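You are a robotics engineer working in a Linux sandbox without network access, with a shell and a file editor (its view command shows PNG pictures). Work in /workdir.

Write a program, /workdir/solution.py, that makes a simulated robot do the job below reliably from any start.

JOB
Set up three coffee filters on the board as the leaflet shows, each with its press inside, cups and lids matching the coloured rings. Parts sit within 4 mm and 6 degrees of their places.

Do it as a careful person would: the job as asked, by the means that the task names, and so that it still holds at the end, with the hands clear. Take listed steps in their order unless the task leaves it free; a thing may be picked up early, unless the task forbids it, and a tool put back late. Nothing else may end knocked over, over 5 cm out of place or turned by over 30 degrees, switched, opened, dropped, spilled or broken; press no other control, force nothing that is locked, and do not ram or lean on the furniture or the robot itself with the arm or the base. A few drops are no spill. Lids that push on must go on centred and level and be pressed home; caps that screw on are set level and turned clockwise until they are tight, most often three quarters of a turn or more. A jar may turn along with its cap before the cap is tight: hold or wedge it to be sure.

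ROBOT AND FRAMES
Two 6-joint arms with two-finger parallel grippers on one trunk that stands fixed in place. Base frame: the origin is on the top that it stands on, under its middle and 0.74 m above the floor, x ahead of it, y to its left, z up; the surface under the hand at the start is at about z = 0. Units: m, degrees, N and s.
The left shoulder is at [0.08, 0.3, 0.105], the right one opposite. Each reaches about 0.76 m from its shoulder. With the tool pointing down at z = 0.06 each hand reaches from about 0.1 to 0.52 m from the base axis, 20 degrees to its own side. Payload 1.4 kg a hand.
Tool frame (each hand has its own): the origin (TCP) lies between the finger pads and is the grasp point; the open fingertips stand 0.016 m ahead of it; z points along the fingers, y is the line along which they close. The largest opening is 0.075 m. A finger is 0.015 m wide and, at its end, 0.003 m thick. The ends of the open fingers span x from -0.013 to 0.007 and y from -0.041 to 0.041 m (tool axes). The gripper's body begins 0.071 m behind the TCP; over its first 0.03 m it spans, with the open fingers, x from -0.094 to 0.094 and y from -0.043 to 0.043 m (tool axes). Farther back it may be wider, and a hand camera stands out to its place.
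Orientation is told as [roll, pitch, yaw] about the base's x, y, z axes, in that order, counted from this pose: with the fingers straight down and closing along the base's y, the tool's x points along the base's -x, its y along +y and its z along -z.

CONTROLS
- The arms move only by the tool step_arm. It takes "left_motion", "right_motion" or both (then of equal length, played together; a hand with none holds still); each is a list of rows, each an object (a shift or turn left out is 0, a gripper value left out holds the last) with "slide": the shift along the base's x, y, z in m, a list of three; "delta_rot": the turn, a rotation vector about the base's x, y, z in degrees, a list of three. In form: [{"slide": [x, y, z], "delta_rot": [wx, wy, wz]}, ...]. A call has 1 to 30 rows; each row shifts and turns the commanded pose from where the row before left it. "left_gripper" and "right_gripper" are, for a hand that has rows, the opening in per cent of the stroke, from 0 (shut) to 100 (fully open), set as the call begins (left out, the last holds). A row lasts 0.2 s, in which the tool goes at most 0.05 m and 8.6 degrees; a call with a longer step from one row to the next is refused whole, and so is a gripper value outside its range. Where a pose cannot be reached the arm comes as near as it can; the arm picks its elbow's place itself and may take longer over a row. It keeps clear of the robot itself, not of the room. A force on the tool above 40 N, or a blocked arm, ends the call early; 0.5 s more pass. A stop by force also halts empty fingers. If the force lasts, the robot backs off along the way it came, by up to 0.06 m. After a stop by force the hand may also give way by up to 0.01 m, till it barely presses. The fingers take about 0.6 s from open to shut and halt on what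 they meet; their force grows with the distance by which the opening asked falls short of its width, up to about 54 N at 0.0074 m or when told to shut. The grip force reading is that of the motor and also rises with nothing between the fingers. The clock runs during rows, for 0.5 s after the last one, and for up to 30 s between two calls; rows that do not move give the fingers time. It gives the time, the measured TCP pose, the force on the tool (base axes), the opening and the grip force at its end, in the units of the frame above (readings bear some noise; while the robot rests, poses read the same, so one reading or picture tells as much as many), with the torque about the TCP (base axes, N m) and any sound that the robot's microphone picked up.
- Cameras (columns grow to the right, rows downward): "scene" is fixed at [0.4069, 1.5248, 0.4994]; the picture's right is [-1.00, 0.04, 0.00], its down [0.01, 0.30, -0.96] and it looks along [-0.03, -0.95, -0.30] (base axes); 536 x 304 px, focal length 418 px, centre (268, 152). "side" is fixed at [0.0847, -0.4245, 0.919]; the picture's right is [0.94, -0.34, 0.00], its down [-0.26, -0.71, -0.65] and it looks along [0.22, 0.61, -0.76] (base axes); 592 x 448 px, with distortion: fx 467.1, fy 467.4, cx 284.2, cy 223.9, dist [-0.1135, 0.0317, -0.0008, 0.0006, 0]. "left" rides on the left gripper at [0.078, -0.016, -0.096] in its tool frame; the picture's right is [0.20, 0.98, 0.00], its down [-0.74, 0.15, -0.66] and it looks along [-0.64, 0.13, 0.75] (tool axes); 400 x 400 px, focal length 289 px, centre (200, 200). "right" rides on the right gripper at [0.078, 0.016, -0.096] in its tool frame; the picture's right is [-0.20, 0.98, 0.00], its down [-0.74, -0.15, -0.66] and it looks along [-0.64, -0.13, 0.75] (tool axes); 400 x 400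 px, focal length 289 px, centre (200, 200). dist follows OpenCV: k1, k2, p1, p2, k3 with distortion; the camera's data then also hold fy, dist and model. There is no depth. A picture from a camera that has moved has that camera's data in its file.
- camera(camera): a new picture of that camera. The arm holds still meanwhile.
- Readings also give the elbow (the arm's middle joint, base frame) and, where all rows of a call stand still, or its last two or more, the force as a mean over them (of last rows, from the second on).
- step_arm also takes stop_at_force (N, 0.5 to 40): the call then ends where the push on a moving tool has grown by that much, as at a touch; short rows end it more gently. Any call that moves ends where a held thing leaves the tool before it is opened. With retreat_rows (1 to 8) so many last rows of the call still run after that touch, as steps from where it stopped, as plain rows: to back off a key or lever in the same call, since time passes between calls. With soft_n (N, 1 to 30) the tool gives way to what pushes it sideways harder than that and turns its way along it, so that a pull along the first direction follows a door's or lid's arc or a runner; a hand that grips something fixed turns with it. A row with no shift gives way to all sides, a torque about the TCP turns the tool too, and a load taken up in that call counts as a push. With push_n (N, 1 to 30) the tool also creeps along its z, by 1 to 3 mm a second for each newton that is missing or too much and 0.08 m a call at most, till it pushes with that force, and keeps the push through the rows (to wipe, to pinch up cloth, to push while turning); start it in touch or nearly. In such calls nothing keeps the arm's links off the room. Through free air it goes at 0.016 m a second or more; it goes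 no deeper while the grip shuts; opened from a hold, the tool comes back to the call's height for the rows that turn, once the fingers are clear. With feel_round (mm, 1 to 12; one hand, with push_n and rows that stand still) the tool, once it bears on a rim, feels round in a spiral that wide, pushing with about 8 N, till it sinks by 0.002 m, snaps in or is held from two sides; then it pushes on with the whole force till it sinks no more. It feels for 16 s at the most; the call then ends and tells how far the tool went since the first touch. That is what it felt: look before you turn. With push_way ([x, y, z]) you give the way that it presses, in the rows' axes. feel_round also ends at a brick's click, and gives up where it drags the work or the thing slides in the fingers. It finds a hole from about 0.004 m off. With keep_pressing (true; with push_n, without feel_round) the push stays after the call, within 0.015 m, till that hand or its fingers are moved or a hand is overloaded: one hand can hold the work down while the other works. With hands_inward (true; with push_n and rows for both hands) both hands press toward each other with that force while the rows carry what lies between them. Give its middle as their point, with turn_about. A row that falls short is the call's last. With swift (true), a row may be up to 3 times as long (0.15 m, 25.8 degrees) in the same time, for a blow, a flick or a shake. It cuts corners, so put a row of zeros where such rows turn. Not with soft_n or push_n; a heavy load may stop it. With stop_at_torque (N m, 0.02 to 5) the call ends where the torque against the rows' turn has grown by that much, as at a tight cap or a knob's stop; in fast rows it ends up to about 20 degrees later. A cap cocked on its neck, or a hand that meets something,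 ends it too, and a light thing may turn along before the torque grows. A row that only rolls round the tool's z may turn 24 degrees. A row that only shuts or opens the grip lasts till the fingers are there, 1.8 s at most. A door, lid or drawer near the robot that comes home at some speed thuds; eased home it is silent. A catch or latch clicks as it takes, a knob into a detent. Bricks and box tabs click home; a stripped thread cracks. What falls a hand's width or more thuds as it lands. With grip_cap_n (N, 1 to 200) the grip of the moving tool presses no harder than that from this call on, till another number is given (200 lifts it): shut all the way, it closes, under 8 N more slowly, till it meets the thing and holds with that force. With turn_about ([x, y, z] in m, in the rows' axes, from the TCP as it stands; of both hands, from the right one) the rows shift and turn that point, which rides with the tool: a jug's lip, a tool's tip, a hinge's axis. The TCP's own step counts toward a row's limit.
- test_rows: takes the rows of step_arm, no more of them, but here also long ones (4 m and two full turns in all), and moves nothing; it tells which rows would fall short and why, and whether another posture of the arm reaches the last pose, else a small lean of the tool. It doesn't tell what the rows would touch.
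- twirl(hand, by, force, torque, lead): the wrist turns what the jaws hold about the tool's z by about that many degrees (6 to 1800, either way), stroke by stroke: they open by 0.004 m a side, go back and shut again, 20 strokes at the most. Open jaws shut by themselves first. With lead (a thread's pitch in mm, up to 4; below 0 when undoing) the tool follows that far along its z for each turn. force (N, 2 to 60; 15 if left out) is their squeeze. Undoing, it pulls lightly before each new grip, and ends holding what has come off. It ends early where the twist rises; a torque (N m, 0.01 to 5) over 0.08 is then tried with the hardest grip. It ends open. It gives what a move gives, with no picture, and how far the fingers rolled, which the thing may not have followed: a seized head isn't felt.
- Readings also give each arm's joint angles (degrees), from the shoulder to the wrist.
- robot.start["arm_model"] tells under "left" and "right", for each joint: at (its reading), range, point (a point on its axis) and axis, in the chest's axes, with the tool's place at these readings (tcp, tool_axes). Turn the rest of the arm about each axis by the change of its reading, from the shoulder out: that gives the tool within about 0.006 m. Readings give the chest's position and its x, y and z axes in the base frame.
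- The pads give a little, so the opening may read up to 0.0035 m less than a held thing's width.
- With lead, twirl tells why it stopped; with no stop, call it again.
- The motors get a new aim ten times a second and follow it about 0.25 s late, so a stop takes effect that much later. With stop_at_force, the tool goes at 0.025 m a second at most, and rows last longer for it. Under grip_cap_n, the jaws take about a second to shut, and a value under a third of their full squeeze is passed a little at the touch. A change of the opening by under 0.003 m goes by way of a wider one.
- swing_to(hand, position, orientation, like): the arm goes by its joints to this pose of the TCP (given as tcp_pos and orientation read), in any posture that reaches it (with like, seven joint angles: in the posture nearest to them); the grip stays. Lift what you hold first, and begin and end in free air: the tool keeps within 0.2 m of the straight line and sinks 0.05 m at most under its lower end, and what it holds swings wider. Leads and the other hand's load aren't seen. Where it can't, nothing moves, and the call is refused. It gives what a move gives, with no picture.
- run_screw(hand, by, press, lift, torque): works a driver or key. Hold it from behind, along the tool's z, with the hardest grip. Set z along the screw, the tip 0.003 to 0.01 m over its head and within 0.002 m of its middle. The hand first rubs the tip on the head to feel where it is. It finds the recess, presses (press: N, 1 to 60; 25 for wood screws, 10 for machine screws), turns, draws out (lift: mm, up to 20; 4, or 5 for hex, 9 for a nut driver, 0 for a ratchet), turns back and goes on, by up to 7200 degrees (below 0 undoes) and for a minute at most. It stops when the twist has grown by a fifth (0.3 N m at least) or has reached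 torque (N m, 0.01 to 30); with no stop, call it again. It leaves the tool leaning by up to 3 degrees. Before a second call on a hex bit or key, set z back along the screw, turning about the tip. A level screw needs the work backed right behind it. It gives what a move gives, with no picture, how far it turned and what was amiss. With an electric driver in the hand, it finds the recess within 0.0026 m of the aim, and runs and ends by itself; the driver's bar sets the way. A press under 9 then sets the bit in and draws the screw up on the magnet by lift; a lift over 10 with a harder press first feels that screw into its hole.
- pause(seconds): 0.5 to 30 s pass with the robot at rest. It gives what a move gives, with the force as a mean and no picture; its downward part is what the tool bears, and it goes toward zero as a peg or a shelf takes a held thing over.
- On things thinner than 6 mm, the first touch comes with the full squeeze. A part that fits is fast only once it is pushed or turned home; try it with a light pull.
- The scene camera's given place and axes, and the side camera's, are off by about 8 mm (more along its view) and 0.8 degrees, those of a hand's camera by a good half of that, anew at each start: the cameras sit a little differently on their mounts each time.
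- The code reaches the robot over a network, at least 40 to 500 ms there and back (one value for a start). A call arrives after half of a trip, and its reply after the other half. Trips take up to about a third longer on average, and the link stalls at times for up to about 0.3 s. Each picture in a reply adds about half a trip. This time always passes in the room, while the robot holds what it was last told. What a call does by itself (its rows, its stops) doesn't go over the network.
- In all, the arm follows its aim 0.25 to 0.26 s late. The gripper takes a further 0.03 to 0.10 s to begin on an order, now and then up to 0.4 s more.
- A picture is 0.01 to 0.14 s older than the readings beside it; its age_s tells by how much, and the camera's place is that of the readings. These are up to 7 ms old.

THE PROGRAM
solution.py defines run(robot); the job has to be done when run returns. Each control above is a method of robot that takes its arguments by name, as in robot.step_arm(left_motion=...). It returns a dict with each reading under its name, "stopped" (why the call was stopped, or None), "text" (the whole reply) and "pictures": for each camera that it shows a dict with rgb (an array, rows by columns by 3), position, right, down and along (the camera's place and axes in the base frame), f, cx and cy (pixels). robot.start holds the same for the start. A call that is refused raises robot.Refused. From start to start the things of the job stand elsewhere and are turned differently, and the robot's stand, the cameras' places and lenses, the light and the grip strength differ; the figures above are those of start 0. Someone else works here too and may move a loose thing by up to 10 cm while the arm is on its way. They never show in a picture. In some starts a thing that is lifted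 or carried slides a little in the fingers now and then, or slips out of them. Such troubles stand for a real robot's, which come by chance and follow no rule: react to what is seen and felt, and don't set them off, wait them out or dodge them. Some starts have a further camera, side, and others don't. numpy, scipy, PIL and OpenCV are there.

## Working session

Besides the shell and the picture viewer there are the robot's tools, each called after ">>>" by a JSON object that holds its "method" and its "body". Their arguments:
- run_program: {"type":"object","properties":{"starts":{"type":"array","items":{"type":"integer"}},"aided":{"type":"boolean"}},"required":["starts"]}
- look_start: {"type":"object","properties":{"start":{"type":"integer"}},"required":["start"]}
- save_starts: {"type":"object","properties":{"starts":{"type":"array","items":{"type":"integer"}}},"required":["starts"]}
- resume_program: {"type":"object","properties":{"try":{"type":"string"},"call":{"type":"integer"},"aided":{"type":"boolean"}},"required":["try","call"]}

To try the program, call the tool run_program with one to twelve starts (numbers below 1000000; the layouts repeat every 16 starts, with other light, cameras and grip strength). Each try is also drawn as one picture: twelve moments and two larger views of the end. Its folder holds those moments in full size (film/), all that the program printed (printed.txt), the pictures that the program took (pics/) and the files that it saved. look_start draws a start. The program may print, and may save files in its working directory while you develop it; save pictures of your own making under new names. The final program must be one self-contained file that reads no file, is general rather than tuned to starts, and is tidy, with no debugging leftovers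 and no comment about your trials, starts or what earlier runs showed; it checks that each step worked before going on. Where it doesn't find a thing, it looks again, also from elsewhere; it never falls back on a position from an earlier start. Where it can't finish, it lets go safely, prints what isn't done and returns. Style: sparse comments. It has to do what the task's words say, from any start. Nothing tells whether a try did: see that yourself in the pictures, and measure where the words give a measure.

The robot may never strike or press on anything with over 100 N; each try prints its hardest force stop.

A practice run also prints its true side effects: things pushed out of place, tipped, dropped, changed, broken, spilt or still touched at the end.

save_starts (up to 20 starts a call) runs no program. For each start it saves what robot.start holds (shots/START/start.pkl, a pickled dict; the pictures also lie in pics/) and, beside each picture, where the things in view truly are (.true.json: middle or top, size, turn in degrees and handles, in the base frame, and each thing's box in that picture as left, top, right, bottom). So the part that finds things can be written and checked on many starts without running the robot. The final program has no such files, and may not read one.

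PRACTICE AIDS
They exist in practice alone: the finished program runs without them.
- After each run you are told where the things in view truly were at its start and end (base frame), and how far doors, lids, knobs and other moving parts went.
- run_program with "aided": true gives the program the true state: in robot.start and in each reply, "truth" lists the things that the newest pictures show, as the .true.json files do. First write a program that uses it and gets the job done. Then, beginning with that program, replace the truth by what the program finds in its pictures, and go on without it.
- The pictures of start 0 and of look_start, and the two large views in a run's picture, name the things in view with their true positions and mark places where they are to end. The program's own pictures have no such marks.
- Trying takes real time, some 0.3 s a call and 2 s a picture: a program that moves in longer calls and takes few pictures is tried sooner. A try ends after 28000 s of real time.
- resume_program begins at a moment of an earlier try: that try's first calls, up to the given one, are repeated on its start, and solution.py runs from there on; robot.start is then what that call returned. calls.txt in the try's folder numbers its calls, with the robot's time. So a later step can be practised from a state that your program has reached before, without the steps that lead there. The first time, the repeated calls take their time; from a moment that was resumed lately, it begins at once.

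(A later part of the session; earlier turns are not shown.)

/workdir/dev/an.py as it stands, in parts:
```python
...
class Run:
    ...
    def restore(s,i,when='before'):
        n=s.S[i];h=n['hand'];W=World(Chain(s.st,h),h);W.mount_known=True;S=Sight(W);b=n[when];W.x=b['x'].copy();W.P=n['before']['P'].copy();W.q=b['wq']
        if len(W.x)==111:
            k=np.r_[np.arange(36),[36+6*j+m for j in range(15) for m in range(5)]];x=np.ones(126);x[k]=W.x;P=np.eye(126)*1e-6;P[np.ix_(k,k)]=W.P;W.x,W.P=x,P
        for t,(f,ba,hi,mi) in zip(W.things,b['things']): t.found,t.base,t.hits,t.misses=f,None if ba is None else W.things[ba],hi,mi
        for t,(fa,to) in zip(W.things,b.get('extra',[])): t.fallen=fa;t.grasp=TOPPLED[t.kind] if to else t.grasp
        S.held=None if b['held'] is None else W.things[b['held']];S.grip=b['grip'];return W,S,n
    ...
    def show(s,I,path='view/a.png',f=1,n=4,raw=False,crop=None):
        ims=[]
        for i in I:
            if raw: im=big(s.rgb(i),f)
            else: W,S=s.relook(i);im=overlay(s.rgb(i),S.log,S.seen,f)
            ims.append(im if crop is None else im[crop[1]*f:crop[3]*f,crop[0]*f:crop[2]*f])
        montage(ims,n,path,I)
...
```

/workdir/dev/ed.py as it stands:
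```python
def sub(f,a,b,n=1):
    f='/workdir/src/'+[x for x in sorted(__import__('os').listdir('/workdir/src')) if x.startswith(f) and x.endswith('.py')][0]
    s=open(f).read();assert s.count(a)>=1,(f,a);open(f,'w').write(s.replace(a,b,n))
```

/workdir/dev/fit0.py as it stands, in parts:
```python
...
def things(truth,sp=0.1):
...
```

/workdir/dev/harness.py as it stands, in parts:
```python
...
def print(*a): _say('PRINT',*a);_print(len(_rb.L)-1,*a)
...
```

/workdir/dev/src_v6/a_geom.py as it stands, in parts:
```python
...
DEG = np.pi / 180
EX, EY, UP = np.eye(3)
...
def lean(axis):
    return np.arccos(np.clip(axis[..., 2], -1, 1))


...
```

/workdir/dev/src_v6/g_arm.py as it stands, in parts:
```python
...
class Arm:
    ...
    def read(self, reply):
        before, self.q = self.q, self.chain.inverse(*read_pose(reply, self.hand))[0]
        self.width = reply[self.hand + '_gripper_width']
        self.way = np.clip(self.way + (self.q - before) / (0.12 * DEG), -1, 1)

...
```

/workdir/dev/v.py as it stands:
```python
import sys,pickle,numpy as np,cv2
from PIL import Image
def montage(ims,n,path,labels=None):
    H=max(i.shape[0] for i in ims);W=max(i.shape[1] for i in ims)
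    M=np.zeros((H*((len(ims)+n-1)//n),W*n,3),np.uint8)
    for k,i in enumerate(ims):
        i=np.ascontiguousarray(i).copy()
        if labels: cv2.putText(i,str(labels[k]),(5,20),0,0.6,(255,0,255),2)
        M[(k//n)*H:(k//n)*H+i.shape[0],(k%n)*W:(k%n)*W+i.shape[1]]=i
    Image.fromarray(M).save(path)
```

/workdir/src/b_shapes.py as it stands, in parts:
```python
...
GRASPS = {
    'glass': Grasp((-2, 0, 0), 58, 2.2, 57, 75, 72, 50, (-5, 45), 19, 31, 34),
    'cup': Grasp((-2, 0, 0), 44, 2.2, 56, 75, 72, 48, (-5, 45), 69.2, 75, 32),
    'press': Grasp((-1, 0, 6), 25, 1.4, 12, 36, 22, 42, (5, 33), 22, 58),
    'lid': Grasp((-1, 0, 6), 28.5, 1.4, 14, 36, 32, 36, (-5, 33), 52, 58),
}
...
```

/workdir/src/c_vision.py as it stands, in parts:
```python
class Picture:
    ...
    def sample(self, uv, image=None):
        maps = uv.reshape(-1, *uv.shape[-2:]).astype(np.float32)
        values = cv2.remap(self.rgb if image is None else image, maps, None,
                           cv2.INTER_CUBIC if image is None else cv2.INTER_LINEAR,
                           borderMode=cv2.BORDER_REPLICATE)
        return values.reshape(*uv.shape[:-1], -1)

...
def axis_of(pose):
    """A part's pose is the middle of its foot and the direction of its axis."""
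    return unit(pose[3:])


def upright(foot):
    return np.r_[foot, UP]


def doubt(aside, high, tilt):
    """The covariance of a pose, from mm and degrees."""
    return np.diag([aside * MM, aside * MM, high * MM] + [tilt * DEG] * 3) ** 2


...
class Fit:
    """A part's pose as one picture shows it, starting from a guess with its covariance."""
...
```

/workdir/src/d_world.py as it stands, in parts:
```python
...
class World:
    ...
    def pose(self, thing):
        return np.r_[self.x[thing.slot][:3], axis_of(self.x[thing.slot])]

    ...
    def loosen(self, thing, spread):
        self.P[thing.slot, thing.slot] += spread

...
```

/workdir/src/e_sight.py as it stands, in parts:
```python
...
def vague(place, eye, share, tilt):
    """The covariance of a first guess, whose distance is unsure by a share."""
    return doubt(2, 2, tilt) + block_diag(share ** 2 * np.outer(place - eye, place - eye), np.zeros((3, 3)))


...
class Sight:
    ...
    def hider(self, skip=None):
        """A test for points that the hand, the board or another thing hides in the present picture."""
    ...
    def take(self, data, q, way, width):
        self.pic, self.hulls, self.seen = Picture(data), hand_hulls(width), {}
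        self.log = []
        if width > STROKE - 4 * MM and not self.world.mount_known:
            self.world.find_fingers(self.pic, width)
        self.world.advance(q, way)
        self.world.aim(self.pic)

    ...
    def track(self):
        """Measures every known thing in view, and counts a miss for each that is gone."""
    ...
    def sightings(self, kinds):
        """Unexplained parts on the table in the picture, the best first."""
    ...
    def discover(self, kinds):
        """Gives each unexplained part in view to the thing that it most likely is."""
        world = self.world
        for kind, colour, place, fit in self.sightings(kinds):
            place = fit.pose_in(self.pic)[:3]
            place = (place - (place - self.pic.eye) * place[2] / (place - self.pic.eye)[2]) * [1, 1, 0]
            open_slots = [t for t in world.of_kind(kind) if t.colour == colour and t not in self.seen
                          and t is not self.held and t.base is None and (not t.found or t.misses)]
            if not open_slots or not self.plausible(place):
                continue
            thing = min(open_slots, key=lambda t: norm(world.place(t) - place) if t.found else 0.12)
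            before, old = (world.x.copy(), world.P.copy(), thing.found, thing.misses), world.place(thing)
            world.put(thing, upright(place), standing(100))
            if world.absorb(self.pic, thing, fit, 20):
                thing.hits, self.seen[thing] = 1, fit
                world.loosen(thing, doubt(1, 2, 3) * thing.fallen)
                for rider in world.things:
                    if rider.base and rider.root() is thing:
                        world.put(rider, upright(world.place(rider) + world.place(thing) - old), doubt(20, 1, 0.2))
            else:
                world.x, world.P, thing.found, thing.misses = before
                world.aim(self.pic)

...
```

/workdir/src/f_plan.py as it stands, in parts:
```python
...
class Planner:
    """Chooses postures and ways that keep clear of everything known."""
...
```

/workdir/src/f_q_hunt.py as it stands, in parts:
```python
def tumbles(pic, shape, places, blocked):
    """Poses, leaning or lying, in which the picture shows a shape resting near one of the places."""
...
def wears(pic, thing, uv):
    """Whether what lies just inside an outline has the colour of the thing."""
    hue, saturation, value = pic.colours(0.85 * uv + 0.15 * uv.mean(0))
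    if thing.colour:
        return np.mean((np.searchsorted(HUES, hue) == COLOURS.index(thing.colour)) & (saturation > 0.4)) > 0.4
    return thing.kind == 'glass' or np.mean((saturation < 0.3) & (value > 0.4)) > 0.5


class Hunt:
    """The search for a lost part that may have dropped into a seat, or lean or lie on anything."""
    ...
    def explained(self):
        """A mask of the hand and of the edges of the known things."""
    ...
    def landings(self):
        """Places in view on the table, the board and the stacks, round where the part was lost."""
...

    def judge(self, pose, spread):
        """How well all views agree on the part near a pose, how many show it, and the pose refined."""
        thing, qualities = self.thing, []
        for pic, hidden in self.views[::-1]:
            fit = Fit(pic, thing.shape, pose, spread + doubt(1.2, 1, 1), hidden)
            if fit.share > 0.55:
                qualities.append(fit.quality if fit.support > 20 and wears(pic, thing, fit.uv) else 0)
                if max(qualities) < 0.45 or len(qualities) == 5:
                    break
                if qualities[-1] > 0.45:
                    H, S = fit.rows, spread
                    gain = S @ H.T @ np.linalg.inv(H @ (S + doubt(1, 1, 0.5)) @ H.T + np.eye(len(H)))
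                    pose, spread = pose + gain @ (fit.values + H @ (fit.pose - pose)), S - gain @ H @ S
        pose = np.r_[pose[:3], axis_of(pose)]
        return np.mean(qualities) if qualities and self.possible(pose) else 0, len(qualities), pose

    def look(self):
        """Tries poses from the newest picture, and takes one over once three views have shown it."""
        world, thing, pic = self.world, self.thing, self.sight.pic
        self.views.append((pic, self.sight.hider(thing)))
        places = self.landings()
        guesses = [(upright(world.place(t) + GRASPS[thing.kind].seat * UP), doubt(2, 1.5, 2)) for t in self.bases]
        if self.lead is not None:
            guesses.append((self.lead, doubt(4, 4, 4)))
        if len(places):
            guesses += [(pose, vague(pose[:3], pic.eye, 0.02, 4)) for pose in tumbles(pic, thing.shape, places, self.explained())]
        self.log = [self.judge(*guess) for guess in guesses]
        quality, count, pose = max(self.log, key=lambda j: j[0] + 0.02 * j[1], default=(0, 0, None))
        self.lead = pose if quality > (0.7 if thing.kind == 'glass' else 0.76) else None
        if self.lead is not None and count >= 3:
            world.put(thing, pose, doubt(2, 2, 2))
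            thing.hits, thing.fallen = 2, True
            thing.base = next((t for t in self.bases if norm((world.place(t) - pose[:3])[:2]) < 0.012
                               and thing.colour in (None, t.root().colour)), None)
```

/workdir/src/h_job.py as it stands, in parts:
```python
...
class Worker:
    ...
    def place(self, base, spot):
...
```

```bash
cd /workdir; python dev/j1.py 023 2>&1 | head -150
```

```text
== 023_start0 366 t632 END wall 1167 cpu 145
124 t208 PRINT inject red cup [-95.4, -18.7, 136.8] -> [(124, [440.0, 291.0, 123.0], 0), (144, [441.0, 290.0, 153.0], 0)]
    hunts 3 ['133 2 0 None [((0.95), 3, [442.0, 290.0, 92.0], 1)]'] ['148 the glass is not where it was']
226 t373 PRINT inject green cup [140.5, 11.5, 126.9] -> [(226, [238.0, -23.0, 29.0], 180), (242, [238.0, -22.0, 29.0], 180)]
    hunts 6 ['264 2 0 None [((0.89), 3, [260.0, -41.0, 36.0], 103)]'] ['246 no posture to set the green cup down', '246 no posture to set the green cup down', '246 no posture to set the green cup down']
322 t566 PRINT inject press [-105.0, -0.3, 167.1] -> [(322, [459.0, 282.0, 124.0], 0)]
    hunts 3 ['331 2 0 red cup [((1.0), 3, [458.0, 282.0, 123.0], 140)]'] ['334 the press is not where it was', '337 the press is not where it was', '340 the press is not where it was']
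== 023_start1 287 t824 END wall 1824 cpu 475
195 t308 PRINT inject press [-113.3, -77.3, 195.4] -> [(195, [420.0, 276.0, 27.0], 66)]
    hunts 30 ['287 9 32 None [((0.0), 1, [454.0, 216.0, 110.0], 0)]'] ['287 not to be found: press', '287 gave up on the press of the red ring', '287 Not done: press on the red ring, press o']
== 023_start10 291 t919 END wall 1895 cpu 517
134 t250 PRINT inject red cup [-43.6, -48.2, 150.9] -> [(134, [276.0, -306.0, 38.0], 24), (172, [250.0, -324.0, 65.0], 24)]
    hunts 6 ['164hunt press 2 0 None [((0.9), 3, [268.0, -182.0, 123.0], 165)]'] []
197 t397 PRINT inject gold cup [-96.3, 72.1, 193.4] -> [(197, [433.0, -21.0, 34.0], 102), (198, [437.0, -14.0, 34.0], 102)]
    hunts 30 ['291 19 41 None [((0.0), 1, [338.0, -252.0, 89.0], 0)]'] ['291 not to be found: gold cup', '291 gave up on the cup of the gold ring', '291 Not done: cup on the gold ring, cup on t']
== 023_start11 262 t466 END wall 827 cpu 107
93 t165 PRINT inject glass [101.4, -46.3, 87.0] -> [(93, [398.0, -288.0, 69.0], 0)]
    hunts 5 ['126 2 0 None [((0.89), 3, [390.0, -290.0, 28.0], 1)]'] ['99 the glass is not where it was', '111 the glass is not where it was', '117 the glass is not where it was']
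253 t443 PRINT inject press [-92.4, -44.2, 180.5] -> [(253, [229.0, -187.0, 13.0], 125)]
    hunts 3 ['262 2 0 None [((0.88), 3, [211.0, -198.0, 21.0], 125)]'] ['262 the press is out of reach', '262 the press is out of reach', '262 the press is out of reach']
== 023_start12 210 t497 END wall 1361 cpu 269
171 t342 PRINT inject gold cup [-8.0, -24.3, 155.0] -> [(171, [377.0, 329.0, 30.0], 178)]
    hunts 9 ['210hunt press 2 0 None [((0.92), 3, [333.0, 108.0, 118.0], 156)]'] ['210 the gold cup is out of reach', '210 the gold cup is out of reach', '210 the gold cup is out of reach']
== 023_start2 377 t905 END wall 1548 cpu 246
120 t263 PRINT inject red cup [-105.0, -39.2, 146.4] -> [(120, [246.0, 476.0, 29.0], 0)]
    hunts 12 ['156 7 14 None [((0.0), 1, [453.0, 287.0, 88.0], 0)]'] []
220 t549 PRINT inject green cup [181.9, 25.9, 119.3] -> [(220, [260.0, 58.0, 43.0], 41), (239, [259.0, 59.0, 74.0], 41)]
    hunts 3 ['229 2 0 None [((0.95), 3, [266.0, 75.0, 23.0], 42)]'] []
293 t722 PRINT inject press [31.2, -118.4, 28.7] -> [(293, [280.0, 271.0, 14.0], 0), (304, [271.0, 272.0, 38.0], 0)]
    hunts 0 [] []
331 t808 PRINT inject press [104.2, -0.5, 167.4] -> [(331, [310.0, 134.0, 124.0], 0)]
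    hunts 3 ['340 2 0 green cup [((1.0), 3, [304.0, 137.0, 119.0], 179)]'] ['344 the press is not where it was', '347 the press is not where it was', '350 the press is not where it was']
== 023_start3 320 t814 END wall 1642 cpu 308
86 t166 PRINT inject glass [104.1, -0.6, 65.8] -> [(86, [311.0, 134.0, 57.0], 0), (112, [309.0, 138.0, 97.0], 1)]
    hunts 4 ['104 2 0 green ring [((0.94), 3, [315.0, 136.0, 18.0], 1)]'] ['95 the glass is not where it was']
143 t295 PRINT inject red cup [173.5, -115.2, 131.9] -> [(143, [244.0, 196.0, 29.0], 180), (161, [243.0, 197.0, 46.0], 179)]
    hunts 24 ['234hunt press 2 8 None [((0.62), 4, [384.0, 222.0, 116.0], 131)]'] ['162 no posture to set the red cup down', '162 no posture to set the red cup down', '162 no posture to set the red cup down']
== 023_start4 312 t511 END wall 843 cpu 76
303 t488 PRINT inject press [37.0, -55.0, 177.8] -> [(303, [320.0, 222.0, 45.0], 0)]
    hunts 3 ['312 2 0 None [((1.0), 3, [330.0, 225.0, 40.0], 180)]'] ['312 the press is out of reach', '312 the press is out of reach', '312 the press is out of reach']
== 023_start5 511 t861 END wall 1428 cpu 162
255 t401 PRINT inject press [51.5, -110.5, 123.3] -> [(255, [363.0, -277.0, 14.0], 0), (266, [364.0, -279.0, 14.0], 0)]
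    hunts 0 [] []
336 t527 PRINT inject red lid [103.0, -175.5, 87.9] -> [(336, [374.0, -376.0, 14.0], 0), (349, [369.0, -373.0, 36.0], 0)]
    hunts 0 [] []
372 t588 PRINT inject gold lid [31.4, -30.6, 174.1] -> [(372, [415.0, -274.0, 15.0], 140), (389, [416.0, -273.0, 34.0], 140)]
    hunts 6 ['406 2 0 None [((0.91), 3, [353.0, -356.0, 27.0], 140)]'] []
467 t796 PRINT inject green lid [119.1, -82.9, 203.1] -> [(467, [444.0, -330.0, 14.0], 0), (492, [434.0, -333.0, 38.0], 0)]
    hunts 0 [] ['482 the fingers did not get round the green ', '511 All three filters are set up.']
== 023_start6 163 t302 END wall 778 cpu 141
144 t240 PRINT inject red cup [-96.4, -34.4, 156.3] -> [(144, [170.0, -315.0, 29.0], 0)]
    hunts 5 ['160 9 7 None [((0.0), 1, [420.0, -180.0, 88.0], 0)]'] ['163 the red cup is out of reach', '163 the red cup is out of reach', '163 the red cup is out of reach']
== 023_start7 296 t992 END wall 1943 cpu 509
111 t222 PRINT inject red cup [270.9, -93.9, 116.7] -> [(111, [122.0, 39.0, 29.0], 0), (125, [119.0, 51.0, 38.0], 0)]
    hunts 0 [] []
201 t403 PRINT inject press [-105.6, -0.7, 167.5] -> [(201, [455.0, 291.0, 122.0], 125)]
    hunts 30 ['296 6 32 None [((0.61), 2, [129.0, 514.0, 13.0], 89)]'] ['296 not to be found: press', '296 gave up on the press of the red ring', '296 Not done: press on the red ring, press o']
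== 023_start9 327 t766 END wall 1597 cpu 333
42 t94 PRINT inject glass [-158.6, 3.2, 69.0] -> [(42, [317.0, -66.0, 69.0], 0), (50, [322.0, -67.0, 69.0], 0)]
    hunts 16 ['135hunt press 9 9 None [((0.96), 1, [189.0, -114.0, 3.0], 4)]'] ['48 the glass is not where it was', '54 the glass is not where it was', '60 the glass is not where it was']
318 t734 PRINT inject green cup [118.6, -10.7, 141.6] -> [(318, [506.0, -276.0, 123.0], 0)]
    hunts 2 ['324 26 4 None [((0.93), 2, [513.0, -278.0, 96.0], 2)]'] ['327 the green cup is out of reach', '327 the green cup is out of reach', '327 the green cup is out of reach']
```

```bash
cd /workdir; cat dev/inject.py dev/ed.py dev/an.py dev/sum.sh
```

```text
_follow=Arm.follow;_W=[];_rng=np.random.default_rng(int(time.time()*1000)%100000);_done={}
_place=Worker.place
def _place2(self,base,spot):
    part=self.sight.held;_W[:]=[self]
    if base is not None and part not in _done: _done[part]=_rng.random()<{'glass':0.08,'cup':0.35,'press':0.3,'lid':0.6}[part.kind]
    try: return _place(self,base,spot)
    finally: _W[:]=[]
Worker.place=_place2
def _follow2(self,way,pace=0.03,width=None,**o):
    if _W and pace==0.022 and _done.get(_W[0].sight.held):
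        w=_W[0];part=w.sight.held;_done[part]=False
        Q=self.paced(way,0.004);P,R=w.world.tool(Q)[:2];F=P+R@w.sight.in_tool()[0];mid,ax=w.sight.board()
        near=np.nonzero((abs((F-mid)@ax)[:,:2]<BOARD[:2]+0.022).all(1))[0]
        k=_rng.choice(near) if len(near) and _rng.random()<0.6 else _rng.integers(len(Q))
        _follow(self,list(Q[:k+1][::-5][::-1]),pace)
        self.grip(min(part.grasp.width+0.02,0.075),4);self.width=0
        _say('PRINT inject',part,(F[k]-mid)@ax);return True
    return _follow(self,way,pace,width,**o)
Arm.follow=_follow2
def sub(f,a,b,n=1):
    f='/workdir/src/'+[x for x in sorted(__import__('os').listdir('/workdir/src')) if x.startswith(f) and x.endswith('.py')][0]
    s=open(f).read();assert s.count(a)>=1,(f,a);open(f,'w').write(s.replace(a,b,n))
exec(open('/workdir/dev/lib.py').read())
class Run:
    def __init__(s,name):
        s.L,s.S=pickle.loads(b''.join(open(f,'rb').read() for f in sorted(glob.glob(f'/workdir/runs/{name}/log.*'))));s.st=s.L[0][2]
    def restore(s,i,when='before'):
        n=s.S[i];h=n['hand'];W=World(Chain(s.st,h),h);W.mount_known=True;S=Sight(W);b=n[when];W.x=b['x'].copy();W.P=n['before']['P'].copy();W.q=b['wq']
        if len(W.x)==111:
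            k=np.r_[np.arange(36),[36+6*j+m for j in range(15) for m in range(5)]];x=np.ones(126);x[k]=W.x;P=np.eye(126)*1e-6;P[np.ix_(k,k)]=W.P;W.x,W.P=x,P
        for t,(f,ba,hi,mi) in zip(W.things,b['things']): t.found,t.base,t.hits,t.misses=f,None if ba is None else W.things[ba],hi,mi
        for t,(fa,to) in zip(W.things,b.get('extra',[])): t.fallen=fa;t.grasp=TOPPLED[t.kind] if to else t.grasp
        S.held=None if b['held'] is None else W.things[b['held']];S.grip=b['grip'];return W,S,n
    def rgb(s,i): return s.L[i][2]['pictures'][s.S[i]['hand']]['rgb']
    def relook(s,i,discover=None):
        W,S,n=s.restore(i);S.take(s.L[i][2]['pictures'][n['hand']],n['q'],n['way'],n['width'])
        if S.held: S.watch_grip()
        S.track();d=n['discover'] if discover is None else discover
        if d: S.discover(d)
        return W,S
    def show(s,I,path='view/a.png',f=1,n=4,raw=False,crop=None):
        ims=[]
        for i in I:
            if raw: im=big(s.rgb(i),f)
            else: W,S=s.relook(i);im=overlay(s.rgb(i),S.log,S.seen,f)
            ims.append(im if crop is None else im[crop[1]*f:crop[3]*f,crop[0]*f:crop[2]*f])
        montage(ims,n,path,I)
def moves(r,h):
    ch=Chain(r.st,h);p,R=read_pose(r.st,h);q=c=ch.inverse(p,R)[0];out=[]
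    for i,(n,k,rep) in enumerate(r.L):
        if n!='step_arm' or h+'_motion' not in k: continue
        C=[c]
        for row in k[h+'_motion']: p=p+row.get('slide',0);R=rot(np.array(row.get('delta_rot',[0,0,0]))*DEG)@R;C.append(ch.inverse(p,R)[0])
        q2=ch.inverse(*read_pose(rep,h))[0];out.append((i,np.array(C)/DEG,q/DEG,q2/DEG,rep));q,c=q2,C[-1]
        if rep['stopped'] or 'out of reach' in rep['text']: p,R=read_pose(rep,h);c=q2
    return out
#!/bin/bash
for d in /workdir/runs/$1_*; do echo "== $(basename $d) $(tail -1 $d/notes.txt)"; grep -E "PRINT|STOP|REFUSED|unseen|Error|left.*False" $d/notes.txt | grep -v "All three" | cut -c1-${2:-130} | head -${3:-12}; done
```

```bash
cd /workdir; cat dev/h3.py; for s in 9 12; do echo "=== $s"; tail -22 runs/023_start$s/notes.txt | cut -c1-170 | uniq; done; ls runs/023_start9
```

```text
exec(open('/workdir/dev/an.py').read())
import re
for spec in sys.argv[1:]:
    name,who,a,b=spec.split(':');r=Run(name);I=[i for i in sorted(r.S) if int(a)<i<int(b) and r.S[i]['caller'][1]=='search']
    W,S,n=r.restore(I[0]);th=max([t for t in W.things if str(t)==who],key=lambda t:t.misses+9*t.fallen);H=Hunt(Planner(W,S),th);print('==',spec)
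    for i in I:
        n=r.S[i];S.take(r.L[i][2]['pictures'][n['hand']],n['q'],n['way'],n['width']);th.misses+=1;S.track();S.discover(SHAPES);t0=time.time()
        if not th.misses: print('  discovered',i,W.place(th)*1000);break
        H.look();top=sorted(H.log,key=lambda j:-j[0]-0.02*j[1]);o=[]
        for q,c,p in top:
            if all(norm(p[:3]-x[2][:3])>0.012 for x in o): o.append((q,c,p))
        print(' ',i,'%.0fs'%(time.time()-t0),['%.2f n%d %s l%.0f'%(q,c,((p[:3]+p[3:]*th.shape.height/2)*1000).round().astype(int).tolist(),lean(p[3:])/DEG) for q,c,p in o[:3]],flush=True)
        if not th.misses: print('  taken',th.base);break
=== 9
305 t709 left green cup [0.6, -0.1, 0.0] True 0.0
311 t720 grasp green cup [-0.5, 0.8, 1.1]
318 t734 PRINT inject green cup [118.6, -10.7, 141.6]
318 t734 PRINT the green cup slipped out
318 t734 search green cup
321 t740 hunt green cup 26 3 None [(np.float64(0.95), 1, [512.0, -278.0, 96.0], 1)]
321 t740 search green cup
324 t752 hunt green cup 26 4 None [(np.float64(0.93), 2, [513.0, -278.0, 96.0], 2)]
324 t752 search green cup
327 t766 PRINT the green cup is out of reach
327 t766 PRINT gave up on the cup of the green ring
327 t766 PRINT Not done: cup on the green ring, press on the red ring, press on the gold ring, press on the green ring, lid on the red ring, lid on the gold ring, lid on 
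327 t766 END wall 1597 cpu 333
=== 12
198 t428 hunt press 3 15 None [(np.float64(0.56), 1, [148.0, 483.0, 27.0], 120)]
198 t428 search press
201 t438 hunt press 3 17 None [(np.float64(0.67), 3, [371.0, 335.0, 39.0], 180)]
201 t438 search press
204 t462 hunt press 3 19 None [(np.float64(0.48), 3, [93.0, 361.0, 12.0], 69)]
204 t462 search press
207 t475 hunt press 3 20 None [(np.float64(0.82), 2, [329.0, 106.0, 115.0], 140)]
207 t475 search press
210 t497 hunt press 2 0 None [(np.float64(0.92), 3, [333.0, 108.0, 118.0], 156)]
210 t497 PRINT the gold cup is out of reach
210 t497 PRINT gave up on the cup of the gold ring
210 t497 PRINT Not done: cup on the gold ring, cup on the green ring, press on the red ring, press on the gold ring, press on the green ring, lid on the red ring, lid on 
210 t497 END wall 1361 cpu 269
calls.txt
film
film.png
log.0
log.1
log.2
notes.txt
pics
printed.txt
solution.py
```

```bash
cd /workdir; sed -n 1,75p runs/023_start9/notes.txt | cut -c1-150
```

```text
22 t56 search press press gold lid green lid
25 t62 search green lid
35 t82 grasp glass [0.2, -0.3, -0.0]
42 t94 PRINT inject glass [-158.6, 3.2, 69.0]
42 t94 PRINT the glass slipped out
42 t94 search glass
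48 t106 PRINT the glass is not where it was
48 t106 search glass
54 t122 PRINT the glass is not where it was
54 t122 search glass
60 t136 PRINT the glass is not where it was
60 t136 search glass
63 t143 hunt glass 10 3 None [(np.float64(0.86), 1, [336.0, -62.0, 22.0], 1)]
63 t143 search glass
69 t158 PRINT the glass is not where it was
69 t158 search glass
72 t164 hunt glass 11 3 None [(np.float64(0.66), 1, [349.0, -104.0, 108.0], 174)]
72 t164 search glass
75 t173 hunt glass 11 4 None [(np.float64(1.0), 1, [364.0, -102.0, 10.0], 15)]
75 t173 search glass
78 t180 hunt glass 11 5 None [(np.float64(0.62), 3, [357.0, -105.0, 35.0], 9)]
78 t180 search glass
81 t190 hunt glass 11 7 None [(np.float64(0.6), 3, [360.0, -105.0, 21.0], 7)]
81 t190 search glass
84 t199 hunt glass 11 8 None [(np.float64(0.46), 1, [507.0, -251.0, 18.0], 10)]
84 t199 search glass
87 t209 hunt glass 11 10 None [(np.float64(0.78), 1, [349.0, -106.0, 11.0], 6)]
87 t209 search glass
90 t220 hunt glass 11 11 None [(np.float64(0.61), 3, [444.0, -186.0, 12.0], 26)]
90 t220 search glass
94 t240 hunt glass 11 13 None [(np.float64(0.57), 4, [161.0, 59.0, 39.0], 31)]
94 t240 search glass
97 t256 hunt glass 11 14 None [(np.float64(0.61), 1, [516.0, -245.0, 22.0], 34)]
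97 t256 search glass
101 t278 hunt glass 11 15 None [(np.float64(0.65), 2, [503.0, -251.0, 22.0], 22)]
101 t278 search red ring glass
104 t296 hunt glass 11 16 None [(np.float64(0.54), 5, [442.0, -170.0, 18.0], 33)]
104 t296 search red ring glass
107 t315 hunt glass 11 17 None [(np.float64(0.44), 1, [301.0, -167.0, 14.0], 36)]
107 t315 search glass
109 t334 STOP stopped in row 13 (right hand): the held thing left the tool; the commanded pose is now the measured one []
110 t335 PRINT the arm was stopped
110 t335 search glass
113 t341 hunt glass 11 20 None [(np.float64(0.88), 1, [441.0, -180.0, 16.0], 27)]
113 t341 search glass
116 t358 hunt glass 11 21 None [(np.float64(0.81), 1, [441.0, -178.0, 18.0], 28)]
116 t358 search glass press
119 t375 search glass press
122 t379 search press
125 t383 search press green lid
128 t388 search press green lid
132 t399 search press green lid
135 t404 hunt press 9 9 None [(np.float64(0.96), 1, [189.0, -114.0, 3.0], 4)]
135 t404 search press green lid
138 t416 search press green lid
141 t422 search press
153 t446 grasp glass [-0.1, 0.8, 0.3]
163 t462 hover glass [0.4, -0.1, 0.3] True
164 t462 hover glass [0.2, -0.1, 0.3] True
165 t465 sunk glass [0.5, 0.6, 8.6]
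166 t467 deep glass [-0.2, -0.9, -0.2]
167 t467 down glass [-0.8, -0.8, 0.6] True 0.3
170 t472 left glass [-0.2, -0.5, -0.1] True 0.3
176 t484 grasp glass [-0.8, 0.0, -0.2]
190 t510 hover glass [0.3, 0.1, 0.0] True
191 t510 hover glass [-0.2, -0.1, 0.3] True
193 t515 sunk glass [-0.1, 0.0, 9.1]
194 t517 deep glass [-1.1, -0.1, 1.3]
197 t519 down glass [-1.2, -0.2, 1.1] True 0.7
200 t524 left glass [-0.1, 0.2, -0.3] True 0.1
206 t537 grasp glass [-0.8, -0.5, -0.7]
220 t562 hover glass [0.0, 0.5, -0.8] True
221 t562 hover glass [-0.4, 0.2, -0.8] True
223 t567 sunk glass [-1.1, -0.1, 8.2]
224 t569 deep glass [1.6, 0.3, 0.7]
```

```bash
cd /workdir; cat > dev/k1.py <<'E'
exec(open('/workdir/dev/an.py').read())
for spec in sys.argv[1:]:
    name,who,a,b=spec.split(':');r=Run(name);I=[i for i in sorted(r.S) if int(a)<i<int(b) and r.S[i]['caller'][1]=='search']
    W,S,n=r.restore(I[0]);th=max([t for t in W.things if str(t)==who],key=lambda t:t.misses+9*t.fallen);H=Hunt(Planner(W,S),th);print('==',spec)
    for i in I:
        n=r.S[i];S.take(r.L[i][2]['pictures'][n['hand']],n['q'],n['way'],n['width']);S.track()
        for t in H.bases:
            f=Fit(S.pic,th.shape,upright(W.place(t)+GRASPS[th.kind].seat*UP),doubt(2,1.5,2),S.hider(th))
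            if f.support: print(i,t,'q%.2f sh%.2f sup%.0f'%(f.quality,f.share,f.support),wears(S.pic,th,f.uv),((f.pose[:3]-W.place(t))*1000).round(1),round(lean(axis_of(f.pose))/DEG))
    r.show(I[:4],path='view/k_%s.png'%name,raw=True)
E
python dev/k1.py 023_start0:press:322:333 023_start2:press:331:341
```

```text
== 023_start0:press:322:333
325 red cup q0.91 sh0.68 sup29 True [-0.2 -0.5 23.3] 3
325 gold cup q0.60 sh0.74 sup21 False [-0.2 -0.5 23.5] 3
328 red cup q0.92 sh0.74 sup29 True [ 0.1 -0.7 23.8] 1
328 gold cup q0.60 sh0.77 sup20 False [ 0.3 -0.7 22.5] 2
331 red cup q0.91 sh0.77 sup30 True [-0.2 -0.4 24.3] 1
331 gold cup q0.67 sh0.74 sup21 False [ 1.  -0.7 22. ] 3
331 green cup q0.35 sh0.41 sup6 False [-3.7  1.8 22.1] 2
== 023_start2:press:331:341
334 green cup q0.99 sh1.00 sup44 True [-0.8 -0.1 24.8] 0
337 green cup q1.00 sh1.00 sup45 True [-0.9  0.1 24.9] 0
340 green cup q0.96 sh0.96 sup45 True [ 0.  -0.1 24.8] 1
```

```bash
cd /workdir; cp -r src dev/src_v7; cat > /tmp/e.py <<'E'
exec(open('/workdir/dev/ed.py').read())
sub('f_q','''    def judge(self, pose, spread):
        """How well all views agree on the part near a pose, how many show it, and the pose refined."""
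        thing, qualities = self.thing, []
        for pic, hidden in self.views[::-1]:
            fit = Fit(pic, thing.shape, pose, spread + doubt(1.2, 1, 1), hidden)
            if fit.share > 0.55:
                qualities.append(fit.quality if fit.support > 20 and wears(pic, thing, fit.uv) else 0)
''','''    def judge(self, pose, spread, borrowed=0.5):
        """How well all views agree on the part near a pose, how many show it, and the pose refined.

        A view counts against the pose if over the share borrowed of the outline belongs to known things.
        """
        thing, qualities = self.thing, []
        for pic, hidden, known in self.views[::-1]:
            fit = Fit(pic, thing.shape, pose, spread + doubt(1.2, 1, 1), hidden)
            if fit.share > 0.55:
                real = fit.support > 20 and wears(pic, thing, fit.uv) and pic.sample(fit.uv, np.float32(known)).mean() <= borrowed
                qualities.append(fit.quality if real else 0)
''')
sub('f_q','''        self.views.append((pic, self.sight.hider(thing)))
        places = self.landings()
        guesses = [(upright(world.place(t) + GRASPS[thing.kind].seat * UP), doubt(2, 1.5, 2)) for t in self.bases]
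        if self.lead is not None:
            guesses.append((self.lead, doubt(4, 4, 4)))
        if len(places):
            guesses += [(pose, vague(pose[:3], pic.eye, 0.02, 4)) for pose in tumbles(pic, thing.shape, places, self.explained())]
        self.log = [self.judge(*guess) for guess in guesses]
        quality, count, pose = max(self.log, key=lambda j: j[0] + 0.02 * j[1], default=(0, 0, None))
''','''        places, known = self.landings(), self.explained()
        self.views.append((pic, self.sight.hider(thing), known))
        poses = [fit.pose for _, colour, _, fit in self.sight.sightings([thing.kind]) if colour == thing.colour]
        poses += tumbles(pic, thing.shape, places, known) if len(places) else []
        verdicts = [self.judge(pose, vague(pose[:3], pic.eye, 0.02, 4)) for pose in poses]
        verdicts += [self.judge(upright(world.place(t) + GRASPS[thing.kind].seat * UP), doubt(1.5, 0.7, 1.5), 1) for t in self.bases]
        if self.lead is not None:
            verdicts.append(self.judge(self.lead, doubt(4, 4, 4)))
        self.log = verdicts
        quality, count, pose = max(verdicts, key=lambda j: j[0] + 0.02 * j[1], default=(0, 0, None))
''')
sub('e','''and t is not self.held and t.base is None and (not t.found or t.misses)]''','''and t is not self.held and t.base is None and not t.fallen and (not t.found or t.misses)]''')
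sub('e','''                world.loosen(thing, doubt(1, 2, 3) * thing.fallen)
''','')
E
python /tmp/e.py; cat dev/lib.py | head -30
```

```text
import sys,glob,pickle,time
sys.path.insert(0,'/workdir/dev')
from v import montage
for _f in sorted(glob.glob('/workdir/src/*.py')): exec(compile(open(_f).read(),_f,'exec'))
np.set_printoptions(precision=1,suppress=True,linewidth=200)
def dots(im,uv,col,f):
    for u in uv: cv2.circle(im,tuple((((u+0.5)*f-0.5)*16).round().astype(int).tolist()),int(16*(0.5 if f<2 else 1)),col,-1,cv2.LINE_AA,4)
def big(rgb,f): return cv2.resize(np.ascontiguousarray(rgb),None,fx=f,fy=f,interpolation=cv2.INTER_CUBIC)
def true_things(truth):
    out=[]
    for t in truth:
        n=t['name'].split();c=np.array(t['centre']);k=n[-1]
        if k in SHAPES: out.append((k,n[0] if n[0] in COLOURS else None,np.array([c[0],c[1],t['foot_top_z'][0]])))
        if k=='board':
            u=np.array([np.cos(np.radians(t['yaw'])),np.sin(np.radians(t['yaw'])),0])
            out+=[('ring',None,np.r_[c[:2],0]+u*0.105*i) for i in(-1,0,1)]
    return out
def overlay(rgb,log,seen,f=1):
    im=big(rgb,f)
    for t,fit in log:
        if not hasattr(fit,'dbg'): continue
        line,o,w,g=fit.dbg;used=any(fit is x for x in seen.values())
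        dots(im,line.uv[g>0.3],(0,0,255) if used else (0,255,255),f);dots(im,line.uv[g<=0.3],(255,0,255),f)
        u=(line.uv.mean(0)*f).astype(int);cv2.putText(im,'%s %.2f'%((t.kind[0] if isinstance(t,Thing) else t[0][0].upper()+str(t[1])[:1]),fit.quality),(int(u[0])-15,int(line.uv[:,1].max()*f)+10),0,0.35*f**.5,(0,0,0) if used else (255,0,0),1,cv2.LINE_AA)
    return im
Worker.note=lambda s,*a:None
```

```bash
cd /workdir; cat > /tmp/e.py <<'E'
exec(open('/workdir/dev/ed.py').read())
sub('f_q','pic.sample(fit.uv, np.float32(known)).mean()','pic.sample(fit.uv, known).mean()')
sub('f_q','self.views.append((pic, self.sight.hider(thing), known))','self.views.append((pic, self.sight.hider(thing), np.float32(known)))')
E
python /tmp/e.py; export OMP_NUM_THREADS=1 OPENBLAS_NUM_THREADS=1
(timeout 560 python dev/h3.py '023_start0:red cup:124:134' '023_start0:green cup:226:245' '023_start0:press:322:333' '023_start2:press:331:341' '023_start9:glass:42:80' '023_start9:green cup:318:328' '023_start2:green cup:220:230' > /tmp/o1.txt 2>&1 &
timeout 560 python dev/h3.py '023_start11:glass:93:127' '023_start3:glass:86:105' '023_start2:red cup:120:160' '023_start6:red cup:144:164' '023_start10:red cup:134:150' '023_start12:press:190:211' > /tmp/o2.txt 2>&1 ; wait); cut -c1-150 /tmp/o1.txt /tmp/o2.txt
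```

```text
== 023_start0:red cup:124:134
  127 8s ['0.97 n1 [442, 289, 122] l1', '0.52 n1 [455, 284, 116] l4', '0.00 n1 [451, 298, 37] l24']
  130 9s ['0.95 n2 [442, 289, 121] l1', '0.33 n1 [461, 281, 117] l0', '0.00 n2 [452, 291, 51] l168']
  133 11s ['0.95 n3 [442, 289, 121] l1', '0.54 n3 [450, 285, 116] l5', '0.00 n3 [449, 299, 68] l27']
  taken None
== 023_start0:green cup:226:245
  229 4s ['0.76 n1 [244, -15, 62] l26', '0.00 n1 [238, -41, 3] l9', '0.00 n1 [315, 130, 29] l179']
  233 3s ['0.95 n2 [239, -25, 28] l179', '0.71 n2 [238, -17, 60] l23', '0.52 n2 [239, -27, 47] l15']
  236 4s ['0.93 n3 [239, -26, 25] l180', '0.70 n3 [238, -24, 58] l11', '0.37 n1 [222, -25, 41] l36']
  taken None
== 023_start0:press:322:333
  325 5s ['1.00 n1 [470, 280, 110] l130', '0.87 n1 [446, 283, 141] l172', '0.00 n1 [390, 200, 107] l179']
  328 7s ['1.00 n2 [468, 280, 111] l136', '0.84 n2 [449, 282, 139] l170', '0.00 n1 [387, 200, 107] l179']
  331 7s ['1.00 n3 [466, 280, 113] l140', '0.90 n3 [461, 281, 124] l1', '0.86 n3 [449, 283, 139] l168']
  taken red cup
== 023_start2:press:331:341
  334 5s ['1.00 n1 [304, 136, 107] l178', '0.78 n1 [302, 144, 141] l178', '0.00 n0 [304, 135, 110] l12']
  337 6s ['1.00 n2 [304, 137, 106] l178', '0.84 n2 [300, 143, 139] l165', '0.00 n1 [180, 230, 14] l179']
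  340 7s ['1.00 n3 [304, 137, 106] l178', '0.63 n3 [306, 141, 154] l3', '0.25 n3 [318, 148, 171] l158']
  taken green cup
== 023_start9:glass:42:80
  discovered 45 [327.1 -51.7   0.4]
== 023_start9:green cup:318:328
  321 4s ['0.95 n1 [511, -278, 125] l1', '0.78 n1 [525, -275, 90] l33', '0.71 n1 [524, -277, 109] l14']
  324 7s ['0.93 n2 [512, -278, 125] l2', '0.70 n2 [523, -281, 89] l29', '0.60 n2 [523, -280, 106] l12']
  discovered 327 [ 519.  -279.3    0.4]
== 023_start2:green cup:220:230
  223 5s ['0.96 n1 [252, 61, 45] l42', '0.00 n1 [305, 138, 64] l12', '0.00 n1 [306, 125, 127] l102']
  226 6s ['0.95 n2 [252, 61, 44] l42', '0.00 n1 [300, 137, 64] l12', '0.00 n1 [303, 140, 29] l179']
  229 6s ['0.95 n3 [253, 61, 44] l42', '0.00 n1 [303, 137, 60] l0', '0.00 n1 [300, 140, 29] l0']
  taken None
== 023_start11:glass:93:127
  discovered 96 [ 400.7 -293.9    0.5]
== 023_start3:glass:86:105
  89 8s ['0.96 n1 [316, 133, 52] l1', '0.83 n1 [314, 136, 71] l176', '0.82 n1 [362, 212, 137] l180']
  discovered 92 [317.4 135.3   1. ]
== 023_start2:red cup:120:160
  123 8s ['0.69 n1 [401, 285, 39] l75', '0.00 n1 [376, 218, 64] l12', '0.00 n1 [451, 288, 60] l0']
  126 8s ['0.00 n1 [376, 213, 29] l179', '0.00 n1 [381, 209, 33] l12', '0.00 n1 [376, 211, 64] l12']
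  129 9s ['0.31 n3 [435, 306, 127] l17', '0.00 n1 [376, 216, 60] l0', '0.00 n1 [461, 281, 29] l179']
  132 9s ['0.00 n1 [379, 213, 29] l179', '0.00 n1 [376, 211, 64] l12', '0.00 n1 [379, 206, 33] l12']
  135 6s ['0.15 n4 [425, 321, 52] l68', '0.00 n5 [451, 289, 64] l3', '0.00 n1 [419, 441, 37] l24']
  138 11s ['0.00 n1 [524, 485, 29] l179', '0.00 n1 [377, 214, 64] l12', '0.00 n1 [374, 204, 64] l12']
  141 7s ['0.22 n5 [417, 317, 59] l67', '0.00 n1 [423, 438, 37] l24', '0.00 n1 [440, 293, 68] l24']
  144 13s ['0.00 n1 [517, 482, 37] l24', '0.00 n1 [381, 209, 33] l12', '0.00 n1 [520, 487, 37] l24']
  147 13s ['0.36 n5 [381, 300, 92] l66', '0.14 n5 [346, 257, 76] l67', '0.00 n1 [516, 489, 37] l24']
  150 5s ['0.00 n1 [417, 444, 41] l36', '0.00 n1 [250, 480, 41] l36', '0.00 n1 [420, 447, 41] l36']
  153 13s ['0.09 n5 [390, 213, 119] l110', '0.00 n1 [379, 213, 29] l179', '0.00 n1 [379, 219, 64] l12']
  156 12s ['0.33 n1 [379, 212, 117] l0', '0.00 n1 [520, 479, 37] l24', '0.00 n1 [529, 498, 29] l0']
  159 9s ['0.75 n4 [238, 480, 32] l0', '0.33 n1 [379, 212, 117] l0', '0.10 n5 [399, 324, 83] l63']
== 023_start6:red cup:144:164
  147 6s ['0.00 n1 [313, -208, 65] l102', '0.00 n1 [412, -180, 60] l0', '0.00 n1 [350, -103, 60] l0']
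  150 6s ['0.39 n1 [330, -131, 126] l12', '0.00 n1 [416, -183, 64] l12', '0.00 n1 [347, -112, 64] l12']
  153 8s ['0.15 n3 [339, -160, 62] l72', '0.00 n2 [345, -104, 53] l5', '0.00 n1 [341, -109, 64] l12']
  156 9s ['0.00 n3 [344, -106, 61] l4', '0.00 n2 [349, -100, 60] l13', '0.00 n1 [413, -181, 64] l12']
  160 8s ['0.00 n1 [415, -183, 64] l12', '0.00 n1 [171, -211, 33] l12', '0.00 n1 [432, -107, 75] l60']
  discovered 163 [ 337.1 -115.1   -0. ]
== 023_start10:red cup:134:150
  137 5s ['0.93 n1 [256, -306, 38] l23', '0.61 n1 [256, -303, 34] l172', '0.44 n1 [250, -303, 41] l36']
  140 6s ['0.94 n2 [257, -307, 37] l24', '0.59 n2 [249, -308, 23] l13', '0.00 n1 [339, -254, 29] l179']
  143 5s ['0.94 n3 [256, -307, 37] l24', '0.62 n3 [250, -307, 22] l14', '0.38 n1 [247, -307, 33] l12']
  taken None
== 023_start12:press:190:211
  192 9s ['0.77 n1 [369, 328, 44] l28', '0.00 n1 [498, 247, 107] l179', '0.00 n1 [464, 260, 159] l179']
  195 9s ['0.00 n1 [220, 181, 14] l125', '0.00 n1 [501, 245, 106] l125', '0.00 n1 [467, 260, 159] l179']
  198 4s ['0.57 n1 [82, 382, 25] l71', '0.56 n1 [156, 474, 20] l120', '0.32 n2 [82, 357, 26] l71']
  201 13s ['1.00 n2 [371, 335, 26] l180', '0.00 n1 [223, 186, 14] l179', '0.00 n1 [221, 184, 17] l12']
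  204 6s ['0.48 n3 [81, 365, 17] l69', '0.47 n3 [82, 350, 21] l69', '0.43 n2 [121, 450, 22] l72']
  207 13s ['0.00 n1 [513, 260, 107] l179', '0.00 n1 [213, 191, 14] l125', '0.00 n1 [220, 183, 17] l12']
  210 14s ['0.00 n1 [222, 183, 14] l179', '0.00 n1 [220, 184, 17] l12', '0.00 n1 [186, 74, 17] l12']
```

```bash
cd /workdir; cat > dev/k2.py <<'E'
exec(open('/workdir/dev/an.py').read())
for spec in sys.argv[1:]:
    name,who,a,b=spec.split(':');r=Run(name);print(spec)
    for i in sorted(r.S):
        if int(a)<i<int(b):
            print(i,r.S[i]['caller'],[(t,'q%.2f sh%.2f n%.0f'%(q,sh,su),u,(p[:3]*1000).round().astype(int).tolist()) for t,q,sh,su,u,p in r.S[i]['fits'] if who in t and (who!='glass' or True)])
E
python dev/k2.py '023_start9:glass:42:55' '023_start9:green cup:318:328' '023_start11:glass:93:106' '023_start3:glass:86:96' '023_start6:red cup:155:165'| cut -c1-330
```

```text
023_start9:glass:42:55
45 ['recover', 'search'] [('glass', 'q0.74 sh0.69 n40', True, [323, -46, 2])]
48 ['set_up', 'approach'] [('glass', 'q0.25 sh0.73 n39', False, [330, -54, -3])]
51 ['recover', 'search'] [('glass', 'q0.75 sh0.75 n44', True, [334, -58, 2]), ('glass', 'q0.78 sh0.93 n59', True, [111, -163, -1])]
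54 ['set_up', 'approach'] [('glass', 'q0.34 sh0.66 n48', False, [334, -57, -3])]
023_start9:green cup:318:328
321 ['recover', 'search'] [('green cup', 'q0.54 sh0.49 n17', False, [534, -272, 0])]
324 ['recover', 'search'] [('green cup', 'q0.61 sh0.45 n18', False, [521, -280, 1])]
327 ['recover', 'search'] [('green cup', 'q0.75 sh0.44 n25', True, [519, -280, 1])]
023_start11:glass:93:106
96 ['recover', 'search'] [('glass', 'q0.94 sh0.83 n65', True, [349, -181, 17]), ('glass', 'q0.61 sh0.66 n32', True, [401, -294, 2]), ('glass', 'q0.00 sh0.00 n0', False, [274, -107, 19])]
99 ['set_up', 'approach'] [('glass', 'q0.39 sh0.66 n52', False, [400, -294, -2])]
102 ['recover', 'search'] [('glass', 'q0.49 sh0.62 n24', False, [394, -289, 3]), ('glass', 'q0.00 sh0.13 n0', False, [348, -182, 18]), ("('glass', '')", 'q0.95 sh0.84 n60', False, [387, -290, 25])]
105 ['recover', 'search'] [('glass', 'q0.79 sh0.84 n68', True, [348, -182, 18]), ('glass', 'q0.70 sh0.70 n38', False, [396, -292, 4]), ('glass', 'q0.76 sh0.84 n62', True, [274, -108, 18])]
023_start3:glass:86:96
89 ['recover', 'search'] [('glass', 'q0.71 sh0.65 n38', True, [392, 209, 19]), ('glass', 'q0.66 sh0.48 n24', False, [319, 131, 3])]
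92 ['recover', 'search'] [('glass', 'q0.85 sh0.55 n35', True, [318, 136, 6]), ('glass', 'q0.73 sh0.84 n54', True, [390, 209, 17])]
95 ['set_up', 'approach'] [('glass', 'q0.31 sh0.49 n31', False, [317, 133, 4]), ('glass', 'q0.74 sh0.52 n68', True, [389, 209, 19]), ('glass', 'q0.00 sh0.00 n0', False, [464, 284, 19])]
023_start6:red cup:155:165
156 ['recover', 'search'] [('red cup', 'q0.36 sh0.47 n13', False, [333, -117, 0])]
160 ['recover', 'search'] [('red cup', 'q0.40 sh0.50 n17', False, [340, -122, 0])]
163 ['recover', 'search'] [('red cup', 'q0.75 sh0.51 n30', True, [337, -115, 0])]
```

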